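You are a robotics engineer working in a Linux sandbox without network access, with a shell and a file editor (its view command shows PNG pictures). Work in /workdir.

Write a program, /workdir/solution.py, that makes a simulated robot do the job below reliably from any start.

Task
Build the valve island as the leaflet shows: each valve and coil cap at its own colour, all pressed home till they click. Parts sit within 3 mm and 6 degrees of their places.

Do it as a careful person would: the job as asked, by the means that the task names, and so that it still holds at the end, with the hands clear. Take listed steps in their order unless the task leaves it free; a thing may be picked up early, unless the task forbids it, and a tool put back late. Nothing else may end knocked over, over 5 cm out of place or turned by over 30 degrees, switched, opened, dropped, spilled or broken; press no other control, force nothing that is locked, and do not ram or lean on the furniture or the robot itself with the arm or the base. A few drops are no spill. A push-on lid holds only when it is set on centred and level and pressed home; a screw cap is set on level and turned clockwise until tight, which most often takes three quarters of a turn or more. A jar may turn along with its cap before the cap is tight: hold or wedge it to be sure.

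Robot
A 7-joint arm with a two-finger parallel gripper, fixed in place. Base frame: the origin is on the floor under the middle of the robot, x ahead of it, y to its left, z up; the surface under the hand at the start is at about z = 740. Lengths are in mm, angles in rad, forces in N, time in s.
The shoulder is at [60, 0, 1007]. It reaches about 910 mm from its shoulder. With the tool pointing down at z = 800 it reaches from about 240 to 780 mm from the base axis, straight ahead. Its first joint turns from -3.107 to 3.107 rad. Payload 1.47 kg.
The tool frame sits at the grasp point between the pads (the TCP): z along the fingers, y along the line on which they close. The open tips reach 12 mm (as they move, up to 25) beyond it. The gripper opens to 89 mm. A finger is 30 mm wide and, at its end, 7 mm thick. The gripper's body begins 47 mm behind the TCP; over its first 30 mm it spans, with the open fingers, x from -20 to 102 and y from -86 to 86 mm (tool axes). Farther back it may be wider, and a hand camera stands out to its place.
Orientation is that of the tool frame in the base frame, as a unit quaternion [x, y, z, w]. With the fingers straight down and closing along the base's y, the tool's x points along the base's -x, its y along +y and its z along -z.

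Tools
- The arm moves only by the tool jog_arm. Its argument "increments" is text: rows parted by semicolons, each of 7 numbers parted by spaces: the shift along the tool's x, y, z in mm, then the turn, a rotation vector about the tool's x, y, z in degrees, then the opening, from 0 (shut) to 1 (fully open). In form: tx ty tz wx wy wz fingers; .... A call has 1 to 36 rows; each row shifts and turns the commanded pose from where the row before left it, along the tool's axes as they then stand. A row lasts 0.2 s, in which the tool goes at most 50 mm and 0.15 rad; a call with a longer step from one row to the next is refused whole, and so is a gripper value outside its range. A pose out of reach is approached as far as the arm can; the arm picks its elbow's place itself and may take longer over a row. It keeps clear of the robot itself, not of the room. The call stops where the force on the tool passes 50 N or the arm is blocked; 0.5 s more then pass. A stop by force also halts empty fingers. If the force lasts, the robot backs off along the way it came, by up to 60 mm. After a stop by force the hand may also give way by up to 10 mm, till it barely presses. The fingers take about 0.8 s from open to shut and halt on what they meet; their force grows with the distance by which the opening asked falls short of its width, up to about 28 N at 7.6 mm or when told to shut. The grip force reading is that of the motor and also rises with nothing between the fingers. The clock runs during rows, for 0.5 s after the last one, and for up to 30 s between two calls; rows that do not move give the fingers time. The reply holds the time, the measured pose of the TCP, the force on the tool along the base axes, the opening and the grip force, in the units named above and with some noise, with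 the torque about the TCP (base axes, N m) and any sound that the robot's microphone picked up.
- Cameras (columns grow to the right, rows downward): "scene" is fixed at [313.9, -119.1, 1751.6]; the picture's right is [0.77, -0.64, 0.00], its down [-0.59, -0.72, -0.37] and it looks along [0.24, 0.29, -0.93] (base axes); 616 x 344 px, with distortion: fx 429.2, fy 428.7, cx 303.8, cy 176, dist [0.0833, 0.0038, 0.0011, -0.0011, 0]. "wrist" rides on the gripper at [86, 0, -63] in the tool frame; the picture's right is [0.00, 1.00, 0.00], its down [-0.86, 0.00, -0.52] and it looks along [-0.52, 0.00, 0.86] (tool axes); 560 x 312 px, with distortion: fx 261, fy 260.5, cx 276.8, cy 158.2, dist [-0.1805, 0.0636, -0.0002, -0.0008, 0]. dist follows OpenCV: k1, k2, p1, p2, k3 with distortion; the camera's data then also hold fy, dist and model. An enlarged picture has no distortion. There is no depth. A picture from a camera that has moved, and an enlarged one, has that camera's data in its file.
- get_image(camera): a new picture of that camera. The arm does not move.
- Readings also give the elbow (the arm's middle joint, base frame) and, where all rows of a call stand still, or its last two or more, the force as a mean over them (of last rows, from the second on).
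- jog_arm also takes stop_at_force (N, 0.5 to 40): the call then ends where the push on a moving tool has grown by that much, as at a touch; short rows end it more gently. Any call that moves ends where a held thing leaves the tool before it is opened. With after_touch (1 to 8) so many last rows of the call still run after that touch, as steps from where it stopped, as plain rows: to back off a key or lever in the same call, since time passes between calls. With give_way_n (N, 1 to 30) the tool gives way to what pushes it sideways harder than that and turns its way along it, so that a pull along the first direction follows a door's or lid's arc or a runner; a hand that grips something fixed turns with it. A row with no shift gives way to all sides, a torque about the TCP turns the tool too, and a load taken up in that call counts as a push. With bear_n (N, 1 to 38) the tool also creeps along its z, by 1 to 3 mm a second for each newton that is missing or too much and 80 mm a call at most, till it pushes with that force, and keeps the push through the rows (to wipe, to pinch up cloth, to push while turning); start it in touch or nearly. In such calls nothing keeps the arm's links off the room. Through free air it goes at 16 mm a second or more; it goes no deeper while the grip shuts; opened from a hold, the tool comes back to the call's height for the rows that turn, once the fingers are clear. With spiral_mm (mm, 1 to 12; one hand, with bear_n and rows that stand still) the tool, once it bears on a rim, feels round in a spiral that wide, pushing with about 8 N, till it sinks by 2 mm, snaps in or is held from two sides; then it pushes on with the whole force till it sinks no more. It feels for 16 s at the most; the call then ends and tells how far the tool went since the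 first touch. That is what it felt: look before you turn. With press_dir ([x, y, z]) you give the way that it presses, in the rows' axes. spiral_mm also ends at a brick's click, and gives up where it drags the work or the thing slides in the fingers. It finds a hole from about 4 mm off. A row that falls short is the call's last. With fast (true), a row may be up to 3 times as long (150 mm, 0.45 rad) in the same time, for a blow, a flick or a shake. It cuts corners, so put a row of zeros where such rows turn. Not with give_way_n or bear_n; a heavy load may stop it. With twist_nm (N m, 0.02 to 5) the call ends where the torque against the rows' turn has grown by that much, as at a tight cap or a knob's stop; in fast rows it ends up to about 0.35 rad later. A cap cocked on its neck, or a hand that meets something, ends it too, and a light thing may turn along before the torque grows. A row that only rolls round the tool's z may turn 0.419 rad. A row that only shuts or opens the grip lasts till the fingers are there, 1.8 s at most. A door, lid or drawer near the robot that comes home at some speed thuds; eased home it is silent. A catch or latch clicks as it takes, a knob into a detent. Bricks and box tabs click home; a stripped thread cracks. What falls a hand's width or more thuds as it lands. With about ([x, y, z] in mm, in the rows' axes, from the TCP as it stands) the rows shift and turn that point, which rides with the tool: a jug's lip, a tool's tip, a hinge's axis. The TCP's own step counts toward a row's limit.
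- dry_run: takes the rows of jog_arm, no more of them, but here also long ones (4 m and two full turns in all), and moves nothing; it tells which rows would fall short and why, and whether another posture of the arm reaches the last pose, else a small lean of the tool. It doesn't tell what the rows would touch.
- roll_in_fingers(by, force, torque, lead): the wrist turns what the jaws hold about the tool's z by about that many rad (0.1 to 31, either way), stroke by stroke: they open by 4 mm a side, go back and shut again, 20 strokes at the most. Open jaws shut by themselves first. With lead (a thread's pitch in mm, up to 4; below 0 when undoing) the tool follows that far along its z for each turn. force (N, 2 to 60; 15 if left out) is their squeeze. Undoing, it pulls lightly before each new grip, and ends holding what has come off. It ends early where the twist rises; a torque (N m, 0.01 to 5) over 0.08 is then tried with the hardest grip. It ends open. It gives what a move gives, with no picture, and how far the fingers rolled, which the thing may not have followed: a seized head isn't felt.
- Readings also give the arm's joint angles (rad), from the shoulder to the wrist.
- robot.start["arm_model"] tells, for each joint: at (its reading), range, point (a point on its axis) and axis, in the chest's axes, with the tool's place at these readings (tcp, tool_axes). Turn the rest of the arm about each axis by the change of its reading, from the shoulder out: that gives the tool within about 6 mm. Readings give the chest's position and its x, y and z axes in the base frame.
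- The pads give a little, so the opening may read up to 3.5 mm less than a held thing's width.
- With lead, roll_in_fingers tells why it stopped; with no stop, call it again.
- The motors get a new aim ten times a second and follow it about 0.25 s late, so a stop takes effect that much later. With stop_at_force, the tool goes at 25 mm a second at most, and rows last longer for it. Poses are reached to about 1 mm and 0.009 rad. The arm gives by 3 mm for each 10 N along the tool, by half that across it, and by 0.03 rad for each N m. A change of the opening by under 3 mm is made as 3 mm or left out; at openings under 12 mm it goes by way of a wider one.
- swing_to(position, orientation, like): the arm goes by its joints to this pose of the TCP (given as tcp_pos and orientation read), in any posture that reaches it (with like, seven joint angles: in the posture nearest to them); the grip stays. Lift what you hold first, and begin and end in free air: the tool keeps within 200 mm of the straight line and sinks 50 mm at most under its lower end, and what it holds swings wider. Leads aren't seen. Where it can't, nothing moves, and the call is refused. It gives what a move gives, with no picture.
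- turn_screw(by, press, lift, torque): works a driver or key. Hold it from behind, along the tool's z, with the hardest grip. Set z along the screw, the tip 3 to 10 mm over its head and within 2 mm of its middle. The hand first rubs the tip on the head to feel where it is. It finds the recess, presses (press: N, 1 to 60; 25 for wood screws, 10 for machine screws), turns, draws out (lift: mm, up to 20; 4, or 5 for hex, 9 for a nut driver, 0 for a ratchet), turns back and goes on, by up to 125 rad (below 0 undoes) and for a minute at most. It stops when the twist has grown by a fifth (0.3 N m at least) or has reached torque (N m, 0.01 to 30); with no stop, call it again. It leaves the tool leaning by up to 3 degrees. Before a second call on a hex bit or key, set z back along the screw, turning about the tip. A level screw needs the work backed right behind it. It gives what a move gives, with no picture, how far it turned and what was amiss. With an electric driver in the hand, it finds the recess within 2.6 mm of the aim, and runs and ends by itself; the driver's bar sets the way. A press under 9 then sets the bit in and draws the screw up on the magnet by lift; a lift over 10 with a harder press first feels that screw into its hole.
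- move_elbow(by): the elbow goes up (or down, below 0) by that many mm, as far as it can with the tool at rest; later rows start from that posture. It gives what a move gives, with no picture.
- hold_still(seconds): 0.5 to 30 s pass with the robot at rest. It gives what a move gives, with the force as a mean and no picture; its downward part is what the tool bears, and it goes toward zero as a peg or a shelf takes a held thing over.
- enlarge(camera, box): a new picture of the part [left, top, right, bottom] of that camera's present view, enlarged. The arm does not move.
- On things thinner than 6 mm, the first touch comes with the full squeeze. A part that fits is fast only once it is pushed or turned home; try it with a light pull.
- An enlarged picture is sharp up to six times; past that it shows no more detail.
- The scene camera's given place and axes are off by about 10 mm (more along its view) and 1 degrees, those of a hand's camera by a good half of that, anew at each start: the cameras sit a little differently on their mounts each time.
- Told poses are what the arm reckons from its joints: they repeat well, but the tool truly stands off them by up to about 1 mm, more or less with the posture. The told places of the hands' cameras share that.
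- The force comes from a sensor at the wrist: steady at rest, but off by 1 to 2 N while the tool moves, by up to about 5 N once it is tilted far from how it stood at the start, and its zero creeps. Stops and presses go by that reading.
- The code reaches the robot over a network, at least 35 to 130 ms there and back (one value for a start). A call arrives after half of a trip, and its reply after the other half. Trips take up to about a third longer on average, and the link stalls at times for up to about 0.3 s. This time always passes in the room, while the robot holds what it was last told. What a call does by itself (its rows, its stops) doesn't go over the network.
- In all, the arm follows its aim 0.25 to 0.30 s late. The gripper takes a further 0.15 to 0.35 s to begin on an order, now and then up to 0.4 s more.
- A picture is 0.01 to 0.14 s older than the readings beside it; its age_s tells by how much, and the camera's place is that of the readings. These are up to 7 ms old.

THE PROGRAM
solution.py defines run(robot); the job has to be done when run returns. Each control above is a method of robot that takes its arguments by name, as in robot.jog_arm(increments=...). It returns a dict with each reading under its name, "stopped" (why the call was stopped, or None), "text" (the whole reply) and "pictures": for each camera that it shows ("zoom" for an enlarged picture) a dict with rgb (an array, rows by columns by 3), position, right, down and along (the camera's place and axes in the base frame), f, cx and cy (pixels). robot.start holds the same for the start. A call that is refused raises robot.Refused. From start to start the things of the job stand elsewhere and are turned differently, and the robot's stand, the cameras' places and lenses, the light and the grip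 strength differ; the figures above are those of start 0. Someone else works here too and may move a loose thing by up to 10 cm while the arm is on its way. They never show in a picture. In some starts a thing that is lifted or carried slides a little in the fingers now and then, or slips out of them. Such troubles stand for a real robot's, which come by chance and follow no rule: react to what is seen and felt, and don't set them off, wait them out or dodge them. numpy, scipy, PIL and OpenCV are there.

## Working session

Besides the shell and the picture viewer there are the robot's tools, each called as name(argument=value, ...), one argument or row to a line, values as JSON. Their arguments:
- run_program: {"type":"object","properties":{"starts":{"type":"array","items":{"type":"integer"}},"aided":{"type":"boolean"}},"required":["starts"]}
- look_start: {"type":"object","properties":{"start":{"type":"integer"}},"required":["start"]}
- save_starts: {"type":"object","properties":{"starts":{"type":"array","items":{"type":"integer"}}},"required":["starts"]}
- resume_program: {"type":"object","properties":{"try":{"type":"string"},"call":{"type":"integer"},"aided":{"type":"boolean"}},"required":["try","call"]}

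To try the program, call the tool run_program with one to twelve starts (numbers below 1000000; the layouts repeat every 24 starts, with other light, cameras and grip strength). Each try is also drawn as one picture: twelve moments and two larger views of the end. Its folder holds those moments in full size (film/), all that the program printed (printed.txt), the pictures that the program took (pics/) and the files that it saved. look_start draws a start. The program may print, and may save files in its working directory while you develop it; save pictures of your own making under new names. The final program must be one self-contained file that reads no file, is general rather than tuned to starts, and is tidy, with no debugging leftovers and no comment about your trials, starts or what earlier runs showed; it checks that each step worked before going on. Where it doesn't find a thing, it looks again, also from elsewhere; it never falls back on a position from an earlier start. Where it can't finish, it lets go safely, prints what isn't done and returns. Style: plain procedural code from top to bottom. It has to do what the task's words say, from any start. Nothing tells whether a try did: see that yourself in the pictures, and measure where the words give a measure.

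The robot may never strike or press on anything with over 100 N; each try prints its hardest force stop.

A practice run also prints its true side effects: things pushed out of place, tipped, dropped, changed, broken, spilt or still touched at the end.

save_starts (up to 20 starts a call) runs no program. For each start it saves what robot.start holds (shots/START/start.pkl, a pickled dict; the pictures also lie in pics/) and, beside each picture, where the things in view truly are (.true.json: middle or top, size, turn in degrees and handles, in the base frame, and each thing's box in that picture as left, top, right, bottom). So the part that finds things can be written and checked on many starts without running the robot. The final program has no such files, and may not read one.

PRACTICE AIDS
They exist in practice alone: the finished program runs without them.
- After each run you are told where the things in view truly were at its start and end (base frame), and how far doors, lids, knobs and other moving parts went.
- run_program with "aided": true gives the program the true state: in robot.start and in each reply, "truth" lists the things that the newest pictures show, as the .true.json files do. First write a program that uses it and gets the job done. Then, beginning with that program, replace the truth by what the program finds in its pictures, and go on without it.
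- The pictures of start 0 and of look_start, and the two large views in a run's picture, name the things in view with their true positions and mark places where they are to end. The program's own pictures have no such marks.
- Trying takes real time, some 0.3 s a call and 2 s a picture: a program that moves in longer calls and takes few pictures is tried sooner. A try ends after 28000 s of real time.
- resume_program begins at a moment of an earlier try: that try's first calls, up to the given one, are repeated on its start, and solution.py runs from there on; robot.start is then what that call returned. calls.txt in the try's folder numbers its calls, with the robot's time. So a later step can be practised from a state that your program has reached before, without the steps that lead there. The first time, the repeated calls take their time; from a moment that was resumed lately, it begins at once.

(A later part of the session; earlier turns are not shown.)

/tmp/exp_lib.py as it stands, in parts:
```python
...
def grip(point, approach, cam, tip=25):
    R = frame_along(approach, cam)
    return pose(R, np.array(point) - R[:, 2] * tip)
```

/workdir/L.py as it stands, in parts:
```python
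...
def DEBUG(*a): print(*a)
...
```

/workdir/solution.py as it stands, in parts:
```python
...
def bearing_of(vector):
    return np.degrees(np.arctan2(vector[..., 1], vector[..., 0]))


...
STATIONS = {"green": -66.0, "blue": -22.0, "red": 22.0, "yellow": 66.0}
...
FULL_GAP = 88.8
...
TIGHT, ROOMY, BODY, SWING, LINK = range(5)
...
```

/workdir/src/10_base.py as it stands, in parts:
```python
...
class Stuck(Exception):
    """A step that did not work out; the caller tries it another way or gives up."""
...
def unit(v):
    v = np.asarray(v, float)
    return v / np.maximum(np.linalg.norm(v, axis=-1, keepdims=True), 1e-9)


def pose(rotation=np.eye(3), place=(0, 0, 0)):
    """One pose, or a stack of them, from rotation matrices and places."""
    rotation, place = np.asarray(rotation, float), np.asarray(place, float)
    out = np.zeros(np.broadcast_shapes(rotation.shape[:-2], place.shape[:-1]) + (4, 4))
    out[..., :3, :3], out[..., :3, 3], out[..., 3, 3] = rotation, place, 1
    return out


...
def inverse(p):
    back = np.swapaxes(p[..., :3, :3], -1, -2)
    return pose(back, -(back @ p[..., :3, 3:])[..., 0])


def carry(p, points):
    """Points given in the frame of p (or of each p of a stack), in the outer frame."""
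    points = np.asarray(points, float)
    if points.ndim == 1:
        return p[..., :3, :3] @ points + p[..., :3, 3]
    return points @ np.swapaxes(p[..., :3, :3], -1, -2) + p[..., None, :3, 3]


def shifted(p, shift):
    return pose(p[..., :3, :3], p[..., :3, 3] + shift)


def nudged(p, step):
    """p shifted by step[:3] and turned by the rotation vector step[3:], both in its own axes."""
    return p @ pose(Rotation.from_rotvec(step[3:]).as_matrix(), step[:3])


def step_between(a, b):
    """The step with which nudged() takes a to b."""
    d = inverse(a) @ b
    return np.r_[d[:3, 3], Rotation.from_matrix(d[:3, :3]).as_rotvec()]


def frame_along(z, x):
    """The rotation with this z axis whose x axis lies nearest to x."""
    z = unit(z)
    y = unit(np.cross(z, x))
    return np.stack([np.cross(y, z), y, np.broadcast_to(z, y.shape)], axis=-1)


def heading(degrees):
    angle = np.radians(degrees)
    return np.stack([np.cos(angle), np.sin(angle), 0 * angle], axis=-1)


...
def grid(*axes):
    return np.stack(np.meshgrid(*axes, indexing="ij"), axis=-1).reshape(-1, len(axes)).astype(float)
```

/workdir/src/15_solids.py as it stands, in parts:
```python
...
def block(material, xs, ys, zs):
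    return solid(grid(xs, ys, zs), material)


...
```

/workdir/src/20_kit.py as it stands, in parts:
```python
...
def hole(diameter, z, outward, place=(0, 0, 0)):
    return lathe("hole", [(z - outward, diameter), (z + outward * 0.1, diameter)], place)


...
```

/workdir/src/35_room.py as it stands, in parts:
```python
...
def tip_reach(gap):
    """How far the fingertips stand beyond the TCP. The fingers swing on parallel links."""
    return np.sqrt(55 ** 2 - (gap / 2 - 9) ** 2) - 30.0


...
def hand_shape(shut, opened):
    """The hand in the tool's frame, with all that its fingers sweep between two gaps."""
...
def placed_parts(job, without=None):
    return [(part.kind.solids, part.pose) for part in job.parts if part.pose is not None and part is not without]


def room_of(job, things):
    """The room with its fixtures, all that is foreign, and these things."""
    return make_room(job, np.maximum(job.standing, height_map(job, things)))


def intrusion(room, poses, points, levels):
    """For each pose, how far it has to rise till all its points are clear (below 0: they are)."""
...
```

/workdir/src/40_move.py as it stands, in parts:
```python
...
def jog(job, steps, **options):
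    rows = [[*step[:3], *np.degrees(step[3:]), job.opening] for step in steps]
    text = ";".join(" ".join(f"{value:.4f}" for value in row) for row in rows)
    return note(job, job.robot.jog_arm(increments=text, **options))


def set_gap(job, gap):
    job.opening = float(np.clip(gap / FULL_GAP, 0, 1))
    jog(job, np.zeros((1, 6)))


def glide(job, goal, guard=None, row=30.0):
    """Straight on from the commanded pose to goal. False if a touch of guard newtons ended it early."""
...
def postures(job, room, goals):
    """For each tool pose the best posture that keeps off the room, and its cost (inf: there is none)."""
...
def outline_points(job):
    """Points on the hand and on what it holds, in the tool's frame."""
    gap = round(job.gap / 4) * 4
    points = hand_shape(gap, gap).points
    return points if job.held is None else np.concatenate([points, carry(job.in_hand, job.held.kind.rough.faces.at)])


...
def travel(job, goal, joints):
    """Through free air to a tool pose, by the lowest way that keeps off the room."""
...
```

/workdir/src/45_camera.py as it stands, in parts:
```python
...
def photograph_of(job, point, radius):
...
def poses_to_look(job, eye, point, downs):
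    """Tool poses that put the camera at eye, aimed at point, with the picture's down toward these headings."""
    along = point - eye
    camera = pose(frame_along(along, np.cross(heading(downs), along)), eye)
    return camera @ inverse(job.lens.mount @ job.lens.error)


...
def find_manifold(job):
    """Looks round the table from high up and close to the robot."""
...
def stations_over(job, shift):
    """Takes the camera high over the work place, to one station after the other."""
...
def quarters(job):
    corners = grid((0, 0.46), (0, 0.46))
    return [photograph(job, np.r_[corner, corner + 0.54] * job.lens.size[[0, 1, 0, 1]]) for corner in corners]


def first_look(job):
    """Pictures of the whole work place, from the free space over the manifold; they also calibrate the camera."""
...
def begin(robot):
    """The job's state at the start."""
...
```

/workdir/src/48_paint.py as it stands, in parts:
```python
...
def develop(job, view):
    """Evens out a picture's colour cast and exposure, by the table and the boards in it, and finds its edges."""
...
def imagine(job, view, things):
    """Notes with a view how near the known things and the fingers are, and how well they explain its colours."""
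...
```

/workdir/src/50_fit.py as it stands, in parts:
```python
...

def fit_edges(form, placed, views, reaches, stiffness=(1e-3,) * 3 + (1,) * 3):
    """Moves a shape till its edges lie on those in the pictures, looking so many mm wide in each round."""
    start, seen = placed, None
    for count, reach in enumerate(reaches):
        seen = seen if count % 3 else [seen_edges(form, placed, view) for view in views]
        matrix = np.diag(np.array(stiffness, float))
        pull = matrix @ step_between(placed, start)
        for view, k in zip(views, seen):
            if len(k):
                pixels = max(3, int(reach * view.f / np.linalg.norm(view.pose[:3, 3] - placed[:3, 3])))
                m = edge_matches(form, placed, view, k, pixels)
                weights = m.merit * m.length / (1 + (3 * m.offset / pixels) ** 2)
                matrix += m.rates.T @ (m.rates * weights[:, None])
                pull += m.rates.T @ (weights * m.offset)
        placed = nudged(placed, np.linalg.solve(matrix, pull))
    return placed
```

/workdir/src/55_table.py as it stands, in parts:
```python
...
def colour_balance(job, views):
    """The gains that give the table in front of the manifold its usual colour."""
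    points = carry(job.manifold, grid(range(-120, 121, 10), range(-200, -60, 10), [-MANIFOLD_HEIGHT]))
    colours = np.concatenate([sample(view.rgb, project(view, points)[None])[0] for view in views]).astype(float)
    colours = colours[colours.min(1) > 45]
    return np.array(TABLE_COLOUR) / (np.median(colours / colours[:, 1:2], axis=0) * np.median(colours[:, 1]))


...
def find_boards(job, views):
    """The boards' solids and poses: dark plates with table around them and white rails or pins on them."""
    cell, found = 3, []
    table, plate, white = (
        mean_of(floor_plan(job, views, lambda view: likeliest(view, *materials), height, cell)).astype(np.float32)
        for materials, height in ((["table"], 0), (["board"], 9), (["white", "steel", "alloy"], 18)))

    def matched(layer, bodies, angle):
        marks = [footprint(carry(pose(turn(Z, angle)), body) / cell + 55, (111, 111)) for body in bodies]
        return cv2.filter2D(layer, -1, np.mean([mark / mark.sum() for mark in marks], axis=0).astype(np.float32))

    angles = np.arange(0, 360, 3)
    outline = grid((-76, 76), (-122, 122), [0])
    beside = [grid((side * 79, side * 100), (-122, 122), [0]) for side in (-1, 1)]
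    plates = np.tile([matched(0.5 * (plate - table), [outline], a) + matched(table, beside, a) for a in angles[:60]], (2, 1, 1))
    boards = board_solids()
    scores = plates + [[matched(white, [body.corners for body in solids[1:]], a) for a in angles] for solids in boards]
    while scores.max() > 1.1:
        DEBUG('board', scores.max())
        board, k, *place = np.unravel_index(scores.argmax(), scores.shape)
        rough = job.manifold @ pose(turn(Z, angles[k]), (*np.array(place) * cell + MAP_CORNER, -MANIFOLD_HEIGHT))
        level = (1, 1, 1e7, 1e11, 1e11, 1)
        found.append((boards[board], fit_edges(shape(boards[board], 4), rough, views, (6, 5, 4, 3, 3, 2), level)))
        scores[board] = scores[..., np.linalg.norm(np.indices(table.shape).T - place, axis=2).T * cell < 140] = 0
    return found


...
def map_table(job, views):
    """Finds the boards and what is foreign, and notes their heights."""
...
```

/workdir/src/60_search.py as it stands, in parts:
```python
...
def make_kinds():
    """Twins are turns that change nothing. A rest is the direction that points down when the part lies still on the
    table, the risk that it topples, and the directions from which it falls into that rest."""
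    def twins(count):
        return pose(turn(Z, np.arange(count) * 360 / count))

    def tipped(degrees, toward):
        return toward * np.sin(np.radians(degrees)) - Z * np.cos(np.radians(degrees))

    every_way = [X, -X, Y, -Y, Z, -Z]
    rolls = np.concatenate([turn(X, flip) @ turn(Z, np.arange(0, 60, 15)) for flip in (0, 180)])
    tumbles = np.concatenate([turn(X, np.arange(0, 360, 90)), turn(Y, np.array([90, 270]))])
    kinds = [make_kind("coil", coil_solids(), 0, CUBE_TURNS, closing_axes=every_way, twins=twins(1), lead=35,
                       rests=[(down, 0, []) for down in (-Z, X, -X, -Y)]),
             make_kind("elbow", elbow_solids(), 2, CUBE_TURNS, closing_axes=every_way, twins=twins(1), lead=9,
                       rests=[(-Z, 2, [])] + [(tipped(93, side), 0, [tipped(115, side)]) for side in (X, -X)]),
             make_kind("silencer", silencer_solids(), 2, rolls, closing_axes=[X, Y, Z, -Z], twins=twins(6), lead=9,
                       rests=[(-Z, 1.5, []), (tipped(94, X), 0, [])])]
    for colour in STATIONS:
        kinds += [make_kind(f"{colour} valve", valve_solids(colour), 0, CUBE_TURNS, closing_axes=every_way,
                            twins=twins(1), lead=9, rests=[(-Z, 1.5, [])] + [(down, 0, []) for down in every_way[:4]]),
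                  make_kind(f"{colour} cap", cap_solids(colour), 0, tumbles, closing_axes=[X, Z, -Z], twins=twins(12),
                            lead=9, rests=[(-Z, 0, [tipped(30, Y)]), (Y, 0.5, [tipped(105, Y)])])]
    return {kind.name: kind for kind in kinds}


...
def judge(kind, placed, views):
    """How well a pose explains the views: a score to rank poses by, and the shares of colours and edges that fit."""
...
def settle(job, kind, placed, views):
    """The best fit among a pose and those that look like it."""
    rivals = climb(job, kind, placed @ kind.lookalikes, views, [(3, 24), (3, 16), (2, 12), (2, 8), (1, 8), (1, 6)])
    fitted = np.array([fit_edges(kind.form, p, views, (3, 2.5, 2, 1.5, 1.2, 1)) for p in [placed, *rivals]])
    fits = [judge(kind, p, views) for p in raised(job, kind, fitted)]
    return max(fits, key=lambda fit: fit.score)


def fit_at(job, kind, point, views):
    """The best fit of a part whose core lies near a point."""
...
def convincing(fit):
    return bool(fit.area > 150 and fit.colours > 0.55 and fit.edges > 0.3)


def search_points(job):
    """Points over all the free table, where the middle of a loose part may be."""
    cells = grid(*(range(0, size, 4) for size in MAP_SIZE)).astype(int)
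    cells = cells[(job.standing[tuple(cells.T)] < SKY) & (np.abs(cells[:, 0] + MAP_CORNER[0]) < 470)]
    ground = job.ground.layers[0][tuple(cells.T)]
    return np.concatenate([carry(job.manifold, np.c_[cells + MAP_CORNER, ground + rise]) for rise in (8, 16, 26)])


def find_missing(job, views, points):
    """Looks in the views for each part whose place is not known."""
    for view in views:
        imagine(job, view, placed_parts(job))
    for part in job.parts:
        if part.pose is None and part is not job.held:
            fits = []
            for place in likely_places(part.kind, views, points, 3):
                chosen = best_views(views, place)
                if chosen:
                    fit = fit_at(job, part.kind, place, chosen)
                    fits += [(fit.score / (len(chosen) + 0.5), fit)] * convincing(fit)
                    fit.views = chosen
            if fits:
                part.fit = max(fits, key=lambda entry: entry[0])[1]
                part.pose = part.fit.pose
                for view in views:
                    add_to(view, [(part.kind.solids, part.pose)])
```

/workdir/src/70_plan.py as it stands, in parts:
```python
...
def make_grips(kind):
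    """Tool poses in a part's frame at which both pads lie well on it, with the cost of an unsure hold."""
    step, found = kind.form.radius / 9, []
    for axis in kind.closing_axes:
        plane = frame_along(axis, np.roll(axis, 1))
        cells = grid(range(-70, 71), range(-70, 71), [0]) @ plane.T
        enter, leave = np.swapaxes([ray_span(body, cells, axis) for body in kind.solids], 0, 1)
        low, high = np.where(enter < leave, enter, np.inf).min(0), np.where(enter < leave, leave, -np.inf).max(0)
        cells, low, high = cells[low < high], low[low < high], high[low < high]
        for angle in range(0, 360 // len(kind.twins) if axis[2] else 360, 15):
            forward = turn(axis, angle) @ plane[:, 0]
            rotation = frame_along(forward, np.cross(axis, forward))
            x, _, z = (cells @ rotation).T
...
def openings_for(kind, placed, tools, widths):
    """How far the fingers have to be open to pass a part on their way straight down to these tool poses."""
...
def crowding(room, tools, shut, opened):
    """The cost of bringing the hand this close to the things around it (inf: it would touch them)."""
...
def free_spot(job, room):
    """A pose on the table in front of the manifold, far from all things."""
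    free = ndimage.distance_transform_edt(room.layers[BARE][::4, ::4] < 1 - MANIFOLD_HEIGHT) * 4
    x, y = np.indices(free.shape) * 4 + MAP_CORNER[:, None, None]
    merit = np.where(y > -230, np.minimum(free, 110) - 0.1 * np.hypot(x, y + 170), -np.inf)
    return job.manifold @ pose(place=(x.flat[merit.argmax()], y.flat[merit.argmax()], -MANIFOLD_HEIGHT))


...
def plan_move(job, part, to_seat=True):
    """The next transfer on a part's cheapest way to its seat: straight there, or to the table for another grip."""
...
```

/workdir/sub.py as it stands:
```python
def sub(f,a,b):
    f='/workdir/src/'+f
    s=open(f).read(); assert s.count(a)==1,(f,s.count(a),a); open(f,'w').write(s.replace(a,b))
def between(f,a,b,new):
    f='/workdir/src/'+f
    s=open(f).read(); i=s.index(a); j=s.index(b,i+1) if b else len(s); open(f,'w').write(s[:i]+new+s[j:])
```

```bash
cd /workdir && cat > src/80_handle.py <<'E'


# ---------------------------------------------------------------- looking at parts

def refresh(job):
    job.room = room_of(job, placed_parts(job))


def survey(job, views):
    """Finds all loose parts anew in these pictures of the work place."""
    for part in job.parts:
        part.pose = part.pose if part.home else None
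    find_missing(job, views, search_points(job))
    refresh(job)
    DEBUG('survey', job)


def survey_again(job):
    set_gap(job, FULL_GAP)
    shift = job.random.uniform(-35, 35, 3)
    survey(job, [develop(job, view) for _ in stations_over(job, shift) for view in quarters(job)])


def views_around(job, part):
    """Close pictures of a part from three sides, as far apart as the arm and the things around allow."""
    point = carry(part.pose, part.kind.form.middle)
    lean, bearing, roll = grid((20, 35, 48), np.arange(0, 360, 30) + job.random.uniform(0, 30), (0, 90, 180, 270)).T
    sights = unit(heading(bearing) * np.tan(np.radians(lean))[:, None] + Z)
    goals = poses_to_look(job, point + 280 * sights, point, bearing + roll)
    others = room_of(job, placed_parts(job, without=part))
    blocked = intrusion(others, pose(frame_along(sights, X), point), np.arange(18, 280, 4)[:, None] * Z, BARE) > 0
    joints, costs = postures(job, job.room, goals)
    costs += 1.5 * blocked + np.where(intrusion(job.room, goals, outline_points(job), SWING) < 0, 0, np.inf)
    views, apart = [], np.full(len(goals), 0.6)
    for _ in range(8):
        k = np.argmax(2.5 * apart - costs - 0.2 * np.abs(joints - job.joints).max(1))
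        if len(views) == 3 or np.isinf(costs[k]):
            break
        costs[k] = np.inf
        with suppress(Stuck):
            travel(job, goals[k], joints[k])
            views.append(develop(job, photograph_of(job, point, part.kind.form.radius + 14)))
            imagine(job, views[-1], placed_parts(job, without=part))
            apart = np.minimum(apart if len(views) > 1 else 1.1, np.linalg.norm(sights - sights[k], axis=1))
    return views


def inspect(job, part):
    """Measures a part's pose from close by; it is None if the part is no longer there."""
    kind, views = part.kind, views_around(job, part)
    if len(views) < 2:
        raise Stuck("the camera cannot get a good look")
    fits = [settle(job, kind, part.pose, views), fit_at(job, kind, carry(part.pose, kind.middle), views)]
    best = max(fits, key=lambda fit: fit.score)
    DEBUG('inspect', job, part, views, best)
    part.pose = best.pose if convincing(best) else None
    if part.pose is not None and len(kind.twins) == 12:
        part.pose = pose(frame_along(part.pose[:3, 2], np.cross(Z, part.pose[:3, 2])), part.pose[:3, 3])
    refresh(job)


def glance(job, part, placed, reaches, stiffness):
    """A part's pose, corrected by one picture from where the hand is; None if the picture doesn't show it."""
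    kind = part.kind
    view = develop(job, photograph_of(job, carry(placed, kind.form.middle), kind.form.radius + 6))
    imagine(job, view, placed_parts(job, without=part))
    fits = [judge(kind, fit_edges(kind.form, placed, [view], reaches[k:], stiffness), [view]) for k in (0, 3)]
    best = max(fits, key=lambda fit: fit.score)
    DEBUG('glance', job, part, [view], best, placed)
    return best.pose if best.colours > 0.5 and best.edges > 0.25 else None


# ---------------------------------------------------------------- taking and leaving parts

def way_out(job, tool):
    """The two poses by which the hand rises into free air: straight up, then off a wall if need be."""
    inward = unit((carry(job.manifold, [0, -200, 0]) - tool[:3, 3]) * [1, 1, 0])
    steps = np.r_[grid((0, 15, 30), range(0, 200, 5)), [[60, 100]]]
    poses = shifted(tool, steps @ [inward, Z])
    k = np.append(intrusion(job.room, poses[:-1], outline_points(job), SWING) < -2, True).argmax()
    return shifted(tool, steps[k, 1] * Z), poses[k]


def move_gently(job, goal, guard=6):
    if np.abs(goal - job.aim).max() > 0.01 and not glide(job, goal, guard):
        raise Stuck("the hand met something on its way")


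def come_over(job, tool, height):
    """Brings the hand to a height over a tool pose."""
    (joints,), (cost,) = postures(job, job.room, tool[None])
    if np.isinf(cost):
        raise Stuck("the pose is out of reach")
    above, entry = way_out(job, shifted(tool, height * Z))
    travel(job, entry, joints)
    move_gently(job, above)
    move_gently(job, shifted(tool, height * Z))


def rise(job):
    for goal in way_out(job, job.aim):
        move_gently(job, goal, guard=15)


def height_over(job, tool):
    return job.tool[2, 3] - tool[2, 3]


def still_held(job):
    return job.held is not None and job.gap > 6


def take(job, part, move):
    """Grips a part and lifts it."""
    set_gap(job, move.opening)
    job.attempt = move.start @ move.grip
    come_over(job, job.attempt, 22)
    seen = glance(job, part, move.start, (3, 2.5, 2, 1.5, 1.2, 1, 0.8), np.diag([3] * 3 + [3e4] * 3))
    if seen is None or np.linalg.norm(carry(seen, part.kind.middle) - carry(move.start, part.kind.middle)) > 4:
        raise Stuck("the part is not where it was")
    tool = shifted(job.attempt, (carry(seen, part.kind.middle) - carry(move.start, part.kind.middle)) * [1, 1, 0])
    move_gently(job, shifted(tool, 20 * Z))
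    if not (glide(job, shifted(tool, 6 * Z), guard=4, row=3) and glide(job, tool, guard=3, row=1.5)):
        DEBUG('touched at', height_over(job, tool))
        if height_over(job, tool) > 2.5:
            raise Stuck("the fingers met something")
        glide(job, shifted(job.aim, 0.7 * Z))
    slack = step_between(tool, job.tool) * [1, 0, 1, 0, 1, 0]
    set_gap(job, 0)
    DEBUG('grip', job, part, move, slack)
    if not -5 < job.gap - move.width < 2.5:
        set_gap(job, move.opening)
        raise Stuck("the fingers did not close on the part as they should")
    job.held, job.in_hand, job.release_gap, part.pose = part, inverse(nudged(move.grip, slack)), move.opening, None
    job.last_seen = seen
    refresh(job)
    rise(job)


def look_in_hand(job):
    """Measures how the part sits in the fingers; it can only have slid along the pads."""
    axis = job.in_hand[1, :3]
    along = np.outer(axis, axis)
    stiffness = np.block([[0.3 * np.eye(3) + 50 * along, 0 * along], [0 * along, 100 * np.eye(3) + 2e4 * (np.eye(3) - along)]])
    seen = glance(job, job.held, job.tool @ job.in_hand, (6, 4, 3, 2, 1.5, 1.2, 1, 0.8), stiffness)
    if seen is None:
        raise Stuck("the part has shifted in the fingers")
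    job.in_hand = inverse(job.tool) @ seen


def carry_over(job, target, height):
    """Brings the held part to a height over a pose, and gives the tool pose that puts it there."""
    job.attempt = target @ inverse(job.in_hand)
    come_over(job, job.attempt, height + 12)
    look_in_hand(job)
    kind, tool = job.held.kind, target @ inverse(job.in_hand)
    width = np.array([job.gap + 2])
    job.release_gap = min(FULL_GAP, np.ceil(openings_for(kind, target, tool[None], width)[0] / 2) * 2)
    hand = hand_shape(width[0] // 3 * 3, job.release_gap)
    if intrusion(job.room, tool[None], hand.points, BARE)[0] > 2:
        raise Stuck("the part has slid too far in the fingers")
    move_gently(job, shifted(tool, height * Z))
    return tool


def let_go(job):
    """Opens the fingers and rises."""
    part = job.held
    set_gap(job, job.release_gap)
    part.pose, job.held = job.tool @ job.in_hand, None
    refresh(job)
    rise(job)


def set_down(job, target):
    tool = carry_over(job, target, 5)
    glide(job, shifted(tool, -7 * Z), guard=2.5, row=1)
    DEBUG('set down at', height_over(job, tool))
    let_go(job)


def set_aside(job):
    """Sets the held part down on a free spot of the table, however it sits in the fingers."""
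    spot = free_spot(job, job.room)[:3, 3]
    goals = pose(frame_along(-Z, heading(np.arange(0, 360, 45))), spot + Z * tip_reach(job.gap))
    come_over(job, goals[postures(job, job.room, goals)[1].argmin()], 70)
    glide(job, shifted(job.aim, -72 * Z), guard=3, row=2)
    job.release_gap = min(FULL_GAP, job.gap + 25)
    let_go(job)


# ---------------------------------------------------------------- seating parts

def bear_down(job, force, feel):
    """Presses straight down; with feel, the hand first feels round for the hole."""
    options = {"spiral_mm": 4} if feel else {}
    jog(job, np.zeros((3 if feel else 10, 6)), bear_n=force, press_dir=(-job.tool[2, :3]).round(4).tolist(), **options)
    job.aim = job.tool


def insert(job, target):
    """Lowers the held part into its seat and presses it there."""
    part, clicks = job.held, job.clicks
    tool = carry_over(job, target, part.kind.lead + 3)
    for _ in range(3):
        glide(job, shifted(tool, -2 * Z), guard=3.5, row=2)
        before = height_over(job, tool)
        DEBUG('lowered', job, tool)
        if job.clicks == clicks:
            bear_down(job, 30 if part.kind.lead < 20 else 15, feel=before > 3)
            DEBUG('pressed', job, tool)
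        if job.clicks > clicks or height_over(job, tool) < 3 or height_over(job, tool) > before - 2:
            break
    part.clicked = job.clicks > clicks
    if not part.clicked and height_over(job, tool) > part.kind.lead - 2:
        raise Stuck("the part did not go into its seat")
    let_go(job)


def press_home(job, part):
    """Presses on a part's top with the shut fingertips."""
    clicks, corners = job.clicks, part.kind.form.corners
    top = corners[corners[:, 2] > corners[:, 2].max() - 0.2].mean(0)
    goals = pose(frame_along(-Z, heading(np.arange(0, 360, 30))), carry(part.seat, top) + Z * tip_reach(0))
    others = room_of(job, placed_parts(job, without=part))
    costs = postures(job, others, goals)[1] + crowding(others, goals, 0, 0)
    if np.isinf(costs.min()):
        raise Stuck("there is no room to press")
    set_gap(job, 0)
    come_over(job, goals[costs.argmin()], 14)
    glide(job, shifted(job.aim, -30 * Z), guard=38, row=1)
    part.clicked = job.clicks > clicks
    DEBUG('top press', job, goals[costs.argmin()])
    rise(job)


def misfit(part):
    """How far a part is from its seat: to the side and upward in mm, and in degrees."""
    offsets = inverse(part.seat) @ part.pose @ part.kind.twins
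    angle = np.degrees(Rotation.from_matrix(offsets[:, :3, :3]).magnitude().min())
    if len(part.kind.twins) == 12:
        angle = np.degrees(np.arccos(min(offsets[0, 2, 2], 1)))
    shift = carry(offsets[0], part.kind.middle) - part.kind.middle
    return np.hypot(*shift[:2]), shift[2], angle
E
cat > src/90_main.py <<'E'


# ---------------------------------------------------------------- the job

def list_parts(job):
    """The parts with their seats, in the leaflet's order."""
    kinds, stations = make_kinds(), STATIONS.items()
    seats = ([(f"{colour} valve", (x, 0, 0)) for colour, x in stations] + [("coil", (x, 10, 28)) for _, x in stations]
             + [(f"{colour} cap", (x, 10, 54)) for colour, x in stations]
             + [("silencer", (108, 17, 0)), ("silencer", (108, -17, 0)), ("elbow", (-112, 0, 0))])
    return [Bag(kind=kinds[name], seat=job.manifold @ pose(place=place), pose=None, home=False, clicked=False)
            for name, place in seats]


def transfer(job, part, move):
    DEBUG('move', job, part, move)
    take(job, part, move)
    if move.to_seat:
        insert(job, move.target)
    else:
        set_down(job, move.target)


def recover(job):
    """Gets the hand empty and into free air, and notes the pose that failed."""
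    if job.attempt is not None:
        job.failures.append(job.attempt)
    if not still_held(job):
        job.held = None
    with suppress(Stuck):
        rise(job)
    if job.held is not None:
        set_aside(job)


def advance(job, part):
    """One step that brings a part nearer to being home."""
    job.attempt = None
    if part.pose is not None:
        inspect(job, part)
    if part.pose is None:
        return survey_again(job)
    aside, above, angle = misfit(part)
    DEBUG('misfit', aside, above, angle, part.clicked)
    if aside < 2 and above < 2 and angle < (8 if part.clicked else 3.5) and (part.clicked or part.kind.lead > 20):
        part.home = True
    elif aside < 3 and above < 10 and angle < 8 and part.kind.lead < 20:
        press_home(job, part)
    else:
        move = plan_move(job, part)
        if move is None:
            raise Stuck("no grip leads to the seat")
        transfer(job, part, move)


def assemble(job):
    for part in job.parts:
        for _ in range(7):
            try:
                advance(job, part)
            except Stuck as trouble:
                print(f"{part.kind.name}: {trouble}")
                recover(job)
                if 'no grip' in str(trouble): break
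            if part.home:
                break


def set_up(robot):
    job = begin(robot)
    find_manifold(job)
    views = first_look(job)
    job.balance = colour_balance(job, views)
    map_table(job, [develop(job, view) for view in views])
    job.parts = list_parts(job)
    survey(job, views)
    return job
E
python3 - <<'E'
from sub import *
sub('50_fit.py','def fit_edges(form, placed, views, reaches, stiffness=(1e-3,) * 3 + (1,) * 3):','def fit_edges(form, placed, views, reaches, stiffness=np.diag([1e-3] * 3 + [1] * 3)):')
sub('50_fit.py','matrix = np.diag(np.array(stiffness, float))','matrix = stiffness.astype(float)')
sub('50_fit.py','''                pixels = max(3, int(reach * view.f / np.linalg.norm(view.pose[:3, 3] - placed[:3, 3])))
''','''                scale = np.linalg.norm(view.pose[:3, 3] - placed[:3, 3]) / view.f
                pixels = max(3, int(reach / scale))
''')
sub('50_fit.py','weights = m.merit * m.length / (1','weights = m.merit * m.length * scale ** 3 / (1')
sub('55_table.py','level = (1, 1, 1e7, 1e11, 1e11, 1)','level = np.diag([1, 1, 1e7, 1e11, 1e11, 1])')
sub('55_table.py',"        DEBUG('board', scores.max())\n","")
sub('70_plan.py','plane = frame_along(axis, np.roll(axis, 1))','plane = frame_along(axis, X if axis[2] else Z)')
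sub('60_search.py','closing_axes=[X, Y, Z, -Z], twins=twins(6)','closing_axes=[*heading(np.arange(0, 60, 10)), Z, -Z], twins=twins(6)')
sub('60_search.py','''    for part in job.parts:
        if part.pose is None and''','''    for part in sorted(job.parts, key=lambda part: -part.kind.form.radius * ("cap" not in part.kind.name)):
        if part.pose is None and''')
E
python3 - <<'E'
import sys; sys.path.insert(0,'/workdir')
from L import *
K=make_kinds(); print({n:(round(k.form.radius,1),round(k.core.hull.volume)) for n,k in K.items()})
E
```

```text
{'coil': (np.float64(24.3), 17472), 'elbow': (np.float64(22.9), 4530), 'silencer': (np.float64(18.7), 2924), 'green valve': (np.float64(41.1), 35336), 'green cap': (np.float64(11.8), 3750), 'blue valve': (np.float64(41.1), 35336), 'blue cap': (np.float64(11.8), 3750), 'red valve': (np.float64(41.1), 35336), 'red cap': (np.float64(11.8), 3750), 'yellow valve': (np.float64(41.1), 35336), 'yellow cap': (np.float64(11.8), 3750)}
```

```bash
cd /workdir && python3 - <<'E'
from sub import *
sub('60_search.py','key=lambda part: -part.kind.form.radius * ("cap" not in part.kind.name))','key=lambda part: -part.kind.form.radius)')
E
cat > dev_main.py <<'E'

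import pickle, time, traceback, copy
LOG = open('log.txt', 'w'); REC = []; SPY = [None]; T0 = time.time()
def tname(n): return {'coil':'solenoid coil','elbow':'inlet elbow','silencer':'bronze silencer'}.get(n,n.replace(' cap',' coil cap'))
def vs(kind, P):
    T = [t for t in SPY[0].truth if t['name'] == tname(kind.name)]
    if P is None or not T: return ''
    c = carry(P, kind.middle if kind.name == 'coil' else kind.form.middle); t = min(T, key=lambda t: np.linalg.norm(c - t['centre']))
    return f"err{(c - t['centre']).round(1)} tilt {np.degrees(np.arccos(P[2,2].clip(-1,1))):.0f}/{t['tilt']} yaw {bearing_of(P[:3,0]):.0f}/{t['yaw']:.0f}"
def short(r): return ' ; '.join(l for l in r['text'].split('\n') if not l.startswith(('clock','tcp_pos','orient','contact_f','mean f','torque','finger_','joint','elbow','chest')))[:200]
def leanof(T): return round(float(np.degrees(np.arccos(-T[2,2].clip(-1,1)))))
def deg(s): return np.r_[s[:3], np.degrees(s[3:])].round(1)
def DEBUG(tag, *a):
    np.set_printoptions(suppress=True, linewidth=200)
    if tag == 'cal': return
    if tag == 'survey':
        job = a[0]; s = 'missing ' + str([p.kind.name for p in job.parts if p.pose is None])
        REC.append(Bag(tag=tag, call=SPY[0].n, manifold=job.manifold, fixtures=job.fixtures, foreign=np.packbits(job.foreign), balance=job.balance, arm=job.arm, lens=job.lens, parts=[(p.kind.name, p.pose) for p in job.parts]))
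    elif tag in ('inspect', 'glance'):
        job, part, views, best = a[:4]
        s = f'{part.kind.name} n{len(views)} c{best.colours:.2f} e{best.edges:.2f} {vs(part.kind, best.pose)}'
        if tag == 'glance': s += f' moved {deg(step_between(inverse(job.tool) @ a[4] @ pose(place=part.kind.middle), inverse(job.tool) @ best.pose @ pose(place=part.kind.middle)))}'
        REC.append(Bag(tag=tag, call=SPY[0].n, name=part.kind.name, pose=best.pose, before=a[4] if a[4:] else part.pose, truth=list(SPY[0].truth), index=[p is part for p in job.parts].index(True), parts=[(p.kind.name, p.pose) for p in job.parts], held=job.held is not None,
                       views=[Bag(png=cv2.imencode('.jpg', v.rgb[..., ::-1], [1, 97, cv2.IMWRITE_JPEG_SAMPLING_FACTOR, cv2.IMWRITE_JPEG_SAMPLING_FACTOR_444])[1], f=v.f, centre=v.centre, pose=v.pose, tool=v.tool, gap=v.gap) for v in views]))
    elif tag == 'move':
        job, part, m = a; s = f'{part.kind.name} cost {m.cost:.1f} axis {m.grip[:3,1].round(1)} lean {leanof(m.start@m.grip)}/{leanof(m.target@m.grip)} w{m.width:.1f} open {m.opening} seat {m.to_seat} at {carry(inverse(job.manifold), m.start[:3,3]).round()}'
        REC.append(Bag(tag=tag, call=SPY[0].n, name=part.kind.name, move=m))
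    elif tag == 'grip':
        job, part, m, slack = a; s = f'gap {job.gap} for {m.width:.1f} slack {deg(slack)} F{job.reply["contact_force"]}'
    elif tag in ('lowered', 'pressed', 'top press'):
        job, tool = a; s = f'{(job.manifold[:3,:3].T @ (job.tool[:3,3] - tool[:3,3])).round(1)} F{job.reply["contact_force"]} gap {job.gap} {short(job.reply)}'
    else: s = ' '.join(str(np.round(x, 1) if isinstance(x, (float, np.ndarray)) else x) for x in a)
    LOG.write(f'[{SPY[0].n} {time.time()-T0:.0f}s] {tag}: {s}\n'); LOG.flush()
_print = print
def print(*a): _print(*a); DEBUG('PRINT', *a)
class Spy:
    def __init__(s, r): s.r = r; s.truth = []; s.n = 0
    def __getattr__(s, n):
        a = getattr(s.r, n)
        if n in ('start', 'Refused'): return a
        def f(**k):
            out = a(**k); s.n += 1
            t = out.get('truth')
            if t and n == 'enlarge': s.truth = t['things'] if isinstance(t, dict) else t
            if n != 'enlarge' and (out.get('stopped') or 'heard' in out['text']): DEBUG('  reply', n, out.get('contact_force'), short(out))
            return out
        return f
_run = globals().get('run')
def run(robot):
    SPY[0] = robot = Spy(robot)
    try:
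        if _run: _run(robot)
        else:
            job = set_up(robot); assemble(job)
            print('not done:', [p.kind.name for p in job.parts if not p.home])
    except Exception:
        print(traceback.format_exc())
    pickle.dump(REC, open('rec.pkl', 'wb'))
E
cat > build.sh <<'E'
#!/bin/bash
cd /workdir; cat src/[0-9]*.py dev_main.py > solution.py; python3 -m pyflakes solution.py 2>/dev/null; python3 -c "import ast;ast.parse(open('solution.py').read())"; wc -l solution.py
E
chmod +x build.sh; ./build.sh
```

```text
1642 solution.py
```

run_program(
  starts=[0],
  aided=true,
)

```text
start 0: the program ran to its end; ended at 810 s after 623 calls; force stops 0; side effects: none; picture: runs/024_start0/film.png
truly, at the start (base frame, mm): solenoid coil middle [674.0, -2.0, 753.0], turned 163.0 degrees; solenoid coil middle [574.0, -181.0, 762.0], turned 101.0 degrees; solenoid coil middle [707.0, 57.0, 753.0], turned 10.0 degrees; solenoid coil middle [760.0, -143.0, 753.0], turned 95.0 degrees; green valve middle [432.0, 437.0, 752.0], turned -67.0 degrees; green coil cap middle [525.0, -98.0, 756.0], turned -82.0 degrees; blue valve middle [410.0, 277.0, 752.0], turned 23.0 degrees; blue coil cap middle [532.0, -148.0, 756.0], turned -82.0 degrees; red valve middle [599.0, 409.0, 787.0], turned -90.0 degrees; red coil cap middle [539.0, -197.0, 756.0], turned -82.0 degrees; yellow valve middle [599.0, 337.0, 787.0], turned -90.0 degrees; yellow coil cap middle [664.0, 91.0, 747.0], turned 32.0 degrees; bronze silencer middle [504.0, 47.0, 747.0], turned 136.0 degrees; bronze silencer middle [533.0, 118.0, 751.0], turned 1.0 degrees; inlet elbow middle [604.0, 281.0, 749.0], turned -46.0 degrees; clear barrel middle [512.0, -393.0,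 784.0], turned -90.0 degrees
truly, at the end (base frame, mm): solenoid coil middle [574.0, -181.0, 762.0], turned 101.0 degrees; solenoid coil middle [707.0, 57.0, 753.0], turned 10.0 degrees; solenoid coil middle [760.0, -143.0, 753.0], turned 95.0 degrees; green valve middle [407.0, 117.0, 752.0], turned 96.0 degrees; blue valve middle [577.0, 152.0, 799.0], turned -90.0 degrees; red valve middle [577.0, 107.0, 800.0], turned -90.0 degrees; red coil cap middle [539.0, -197.0, 756.0], turned -82.0 degrees; yellow valve middle [599.0, 337.0, 787.0], turned -90.0 degrees; yellow coil cap middle [664.0, 91.0, 747.0], turned 32.0 degrees; bronze silencer middle [506.0, 46.0, 747.0], turned 106.0 degrees; bronze silencer middle [533.0, 118.0, 751.0], turned 1.0 degrees; inlet elbow middle [604.0, 281.0, 749.0], turned -46.0 degrees; coil board middle [564.0, -143.0, 750.0], turned -82.0 degrees; valve island leaflet middle [857.0, 223.0, 873.0], turned -87.0 degrees; valve board middle [587.0, 373.0, 750.0], turned -90.0 degrees; bumper ring middle [587.0, -300.0, 754.0], turned -90.0 degrees
d look
coil: the camera cannot get a good look
coil: the camera cannot get a good look
coil: the camera cannot get a good look
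coil: the camera cannot get a good look
green cap: the camera cannot get a good look
green cap: the camera cannot get a good look
green cap: the camera cannot get a good look
green cap: the camera cannot get a good look
green cap: the camera cannot get a good look
green cap: the camera cannot get a good look
green cap: the camera cannot get a good look
blue cap: the camera cannot get a good look
blue cap: the camera cannot get a good look
blue cap: the camera cannot get a good look
blue cap: the camera cannot get a good look
blue cap: the camera cannot get a good look
blue cap: the camera cannot get a good look
blue cap: the camera cannot get a good look
red cap: the camera cannot get a good look
red cap: the camera cannot get a good look
red cap: the camera cannot get a good look
red cap: the camera cannot get a good look
red cap: the camera cannot get a good look
red cap: the camera cannot get a good look
red cap: the camera cannot get a good look
yellow cap: the camera cannot get a good look
yellow cap: the camera cannot get a good look
yellow cap: the camera cannot get a good look
yellow cap: the camera cannot get a good look
yellow cap: the camera cannot get a good look
yellow cap: the camera cannot get a good look
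yellow cap: the camera cannot get a good look
silencer: the camera cannot get a good look
silencer: the camera cannot get a good look
silencer: the camera cannot get a good look
silencer: the camera cannot get a good look
silencer: the camera cannot get a good look
silencer: the camera cannot get a good look
silencer: the camera cannot get a good look
silencer: the camera cannot get a good look
silencer: the camera cannot get a good look
silencer: the camera cannot get a good look
silencer: the camera cannot get a good look
silencer: the camera cannot get a good look
silencer: the camera cannot get a good look
silencer: the camera cannot get a good look
elbow: the camera cannot get a good look
elbow: the camera cannot get a good look
elbow: the camera cannot get a good look
elbow: the camera cannot get a good look
elbow: the camera cannot get a good look
elbow: the camera cannot get a good look
elbow: the camera cannot get a good look
not done: ['green valve', 'blue valve', 'red valve', 'yellow valve', 'coil', 'coil', 'coil', 'coil', 'green cap', 'blue cap', 'red cap', 'yellow cap', 'silencer', 'silencer', 'elbow']
```

```bash
cd /workdir && grep -v "cannot get a good" runs/024_start0/log.txt | cut -c1-230 | head -70; ls runs/024_start0 | head; grep -c . runs/024_start0/calls.txt
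```

```text
[62 60s]   reply: jog_arm [-0.1, -0.1, 0.4] stopped in row 9: the force on the tool changed by as much as was asked; the commanded pose now lies on the row's line, as far along as the tool got
[62 60s] touch: True 772.1 771.2 [-0.1, -0.1, 0.4]
[63 78s] survey: missing []
[70 109s] inspect: green valve n3 c0.96 e0.55 err[ 0.8 -0.1 -0.2] tilt 90/90 yaw 162/-67
[70 109s] misfit: 293.2 -34.5 162.8 False
[70 109s] move: green valve cost 3.9 axis [ 0. -1. -0.] lean 60/30 w53.7 open 62.0 seat True at [-331. -156.  -21.]
[75 122s] glance: green valve n1 c0.97 e0.59 err[ 1.1 -0.7  0. ] tilt 90/90 yaw 164/-67 moved [ 0.3 -0.   0.7  0.1 -0.   0. ]
[79 129s] grip: gap 54.1 for 53.7 slack [ 0.4 -0.  -0.4  0.  -0.  -0. ] F[-1.9, 2.1, 0.1]
[80 136s] PRINT: green valve: a swing was refused: it found no way there; nothing moved
[84 158s]   reply: jog_arm [0.3, -0.3, 0.7] stopped in row 24: the force on the tool changed by as much as was asked; the commanded pose now lies on the row's line, as far along as the tool got
[92 171s] inspect: green valve n3 c0.96 e0.51 err[ 1.   0.1 -0.1] tilt 90/90 yaw -115/176
[92 171s] misfit: 204.0 -34.2 120.7 False
[92 173s] move: green valve cost 5.5 axis [-0. -1.  0.] lean 1/0 w53.7 open 62.0 seat False at [   0. -179.  -20.]
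[96 182s] glance: green valve n1 c0.98 e0.49 err[ 1.  -0.6 -0.5] tilt 90/90 yaw -117/176 moved [-0.4 -0.7  0.   0.  -0.   0.1]
[100 189s] grip: gap 54.1 for 53.7 slack [ 0.5 -0.   0.   0.  -0.1 -0. ] F[0.4, 0.3, 0.1]
[104 207s] glance: green valve n1 c0.98 e0.50 err[-0.1 -0.4 -0.5] tilt 91/90 yaw -105/156 moved [-0.6  0.   1.4 -0.2 -1.   0.3]
[106 212s]   reply: jog_arm [0.3, -0.4, 0.0] stopped in row 9: the force on the tool changed by as much as was asked; the commanded pose now lies on the row's line, as far along as the tool got
[106 212s] set down at: 0.1
[114 227s] inspect: green valve n3 c0.96 e0.51 err[ 0.8  0.1 -0.1] tilt 90/90 yaw 124/-96
[114 227s] misfit: 182.1 -34.4 179.7 False
[114 227s] move: green valve cost 3.0 axis [0. 1. 0.] lean 30/60 w53.7 open 62.0 seat True at [ -15. -170.  -20.]
[118 239s] glance: green valve n1 c0.77 e0.54 err[ 0.2 -0.1  0.1] tilt 90/90 yaw 140/-96 moved [ 0.2  0.6  0.1 -0.  -0.1  0.1]
[122 245s] grip: gap 54.1 for 53.7 slack [-0.5  0.  -0.6 -0.   0.1 -0. ] F[-1.1, 0.8, 0.2]
[123 253s] PRINT: green valve: a swing was refused: it found no way there; nothing moved
[127 270s]   reply: jog_arm [-0.1, -0.4, 0.7] stopped in row 28: the force on the tool changed by as much as was asked; the commanded pose now lies on the row's line, as far along as the tool got
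[137 285s] inspect: green valve n3 c0.94 e0.48 err[ 0.6  0.1 -0.7] tilt 92/90 yaw -16/-7
[137 285s] misfit: 179.7 -34.6 121.0 False
[137 287s] move: green valve cost 5.5 axis [ 0. -1. -0.] lean 47/45 w53.7 open 62.0 seat True at [  -0. -181.  -20.]
[142 295s] glance: green valve n1 c0.98 e0.59 err[ 0.3  0.3 -0.5] tilt 91/90 yaw -15/-7 moved [ 0.2 -0.2 -0.3  0.   0.1 -0. ]
[146 301s] grip: gap 54.1 for 53.7 slack [ 0.2  0.  -0.  -0.  -0.1 -0. ] F[0.0, 0.6, -1.6]
[147 303s]   reply: jog_arm [0.1, 0.5, -1.7] stopped in row 1: the held thing left the tool; the commanded pose is now the measured one
[147 303s] PRINT: green valve: the hand met something on its way
[152 319s]   reply: jog_arm [0.3, -0.3, 0.1] stopped in row 25: the force on the tool changed by as much as was asked; the commanded pose now lies on the row's line, as far along as the tool got
[160 332s] inspect: green valve n3 c0.95 e0.51 err[ 0.8  0.7 -0.8] tilt 91/90 yaw 18/-8
[160 332s] misfit: 172.9 -34.8 121.5 False
[160 334s] move: green valve cost 6.4 axis [ 0. -1. -0.] lean 46/45 w53.7 open 62.0 seat True at [ -14. -179.  -21.]
[165 344s] glance: green valve n1 c0.98 e0.60 err[ 0.6  0.8 -0.9] tilt 91/90 yaw 21/-8 moved [-0.1 -0.1 -0.2 -0.1  0.  -0. ]
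[169 348s] grip: gap 54.1 for 53.7 slack [ 0.3  0.   0.1  0.  -0.1  0. ] F[-0.4, 0.7, -1.4]
[170 355s]   reply: jog_arm [-0.6, 0.4, -1.6] heard: thud ; stopped in row 4: the held thing left the tool; the commanded pose is now the measured one
[170 355s] PRINT: green valve: the hand met something on its way
[174 371s]   reply: jog_arm [-0.1, 0.2, 0.1] stopped in row 36: the force on the tool changed by as much as was asked; the commanded pose now lies on the row's line, as far along as the tool got
[182 383s] inspect: green valve n3 c0.05 e0.12 err[-100.4   39.3   84.5] tilt 86/90 yaw 31/-94
[223 423s] survey: missing []
[229 445s] inspect: green valve n3 c0.94 e0.55 err[ 0.7 -0.4 -0. ] tilt 90/90 yaw 20/-94
[229 445s] misfit: 143.1 -34.3 171.9 False
[229 447s] move: green valve cost 6.4 axis [ 0. -1. -0.] lean 0/0 w53.7 open 62.0 seat False at [ 64. -86. -20.]
[233 455s] glance: green valve n1 c0.97 e0.53 err[ 0.7 -0.8  0. ] tilt 90/90 yaw 36/-94 moved [-0.  -0.1 -0.4  0.1 -0.2 -0. ]
[237 461s] grip: gap 54.1 for 53.7 slack [-0.1  0.  -0.8  0.  -0.  -0. ] F[-0.2, 0.0, 0.1]
[241 483s] glance: green valve n1 c0.97 e0.52 err[ 0.3  0.8 -1.3] tilt 90/90 yaw 22/57 moved [ 0.5 -0.2 -1.   0.3 -0.1  0.2]
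[243 489s]   reply: jog_arm [-0.6, 0.0, 0.3] stopped in row 9: the force on the tool changed by as much as was asked; the commanded pose now lies on the row's line, as far along as the tool got
[243 489s] set down at: -1.5
[251 504s] inspect: blue valve n3 c0.96 e0.59 err[ 0.9  0.2 -0.4] tilt 90/90 yaw -106/23
[251 504s] misfit: 214.6 -34.7 106.7 False
[251 505s] move: blue valve cost 3.0 axis [0. 1. 0.] lean 30/60 w53.7 open 62.0 seat True at [-135. -192.  -21.]
[255 511s] glance: blue valve n1 c0.97 e0.57 err[ 0.6 -0.2 -0.4] tilt 90/90 yaw -123/23 moved [ 0.   0.2 -0.5 -0.1 -0.  -0.2]
[259 518s] grip: gap 54.1 for 53.7 slack [-0.3 -0.  -0.7  0.   0.1  0. ] F[-0.2, -0.4, -0.7]
[264 536s] glance: blue valve n1 c0.83 e0.56 err[ 0.3  0.1 -2.7] tilt 1/0 yaw -91/-91 moved [ 0.   0.2 -1.8 -0.5 -0.7 -0.4]
[266 540s]   reply: jog_arm [-2.7, 2.0, -0.8] stopped in row 5: the force on the tool changed by as much as was asked; the commanded pose now lies on the row's line, as far along as the tool got
[266 540s] lowered: [0.1 0.1 6.2] F[-2.7, 2.0, -0.8] gap 54.1 stopped in row 5: the force on the tool changed by as much as was asked; the commanded pose now lies on the row's line, as far along as the tool got
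[267 548s]   reply: jog_arm [-2.9, 2.1, 0.7] the tool went since the first touch: [-0.1, -0.9, -10.4] ; heard: snap ; stopped in row 3: it sank and bears again, or is held from two sides; the commanded pose is now the measured one
[267 548s] pressed: [ 1.2  0.3 -4.9] F[-2.9, 2.1, 0.7] gap 54.1 the tool went since the first touch: [-0.1, -0.9, -10.4] ; heard: snap ; stopped in row 3: it sank and bears again, or is held from two sides; the commanded pose is n
[275 562s] inspect: blue valve n3 c0.71 e0.26 err[  1.3 -14.9 -14. ] tilt 88/2 yaw -95/-90
[316 603s] survey: missing []
[322 619s] inspect: blue valve n3 c0.73 e0.27 err[  0.7  14.2 -13.9] tilt 97/2 yaw -107/-90
[363 660s] survey: missing []
[369 678s] inspect: blue valve n3 c0.75 e0.26 err[ 1.5 -0.8  8.6] tilt 8/2 yaw 90/-90
[410 722s] survey: missing []
[416 737s] inspect: blue valve n3 c0.71 e0.25 err[ 2.1 13.6 -8.8] tilt 79/2 yaw 100/-90
[457 778s] survey: missing []
[463 794s] inspect: blue valve n3 c0.75 e0.26 err[  2.  -10.8 -12.8] tilt 101/2 yaw 79/-90
calls.txt
film
film.png
log.txt
pics
printed.txt
rec.pkl
solution.py
621
```

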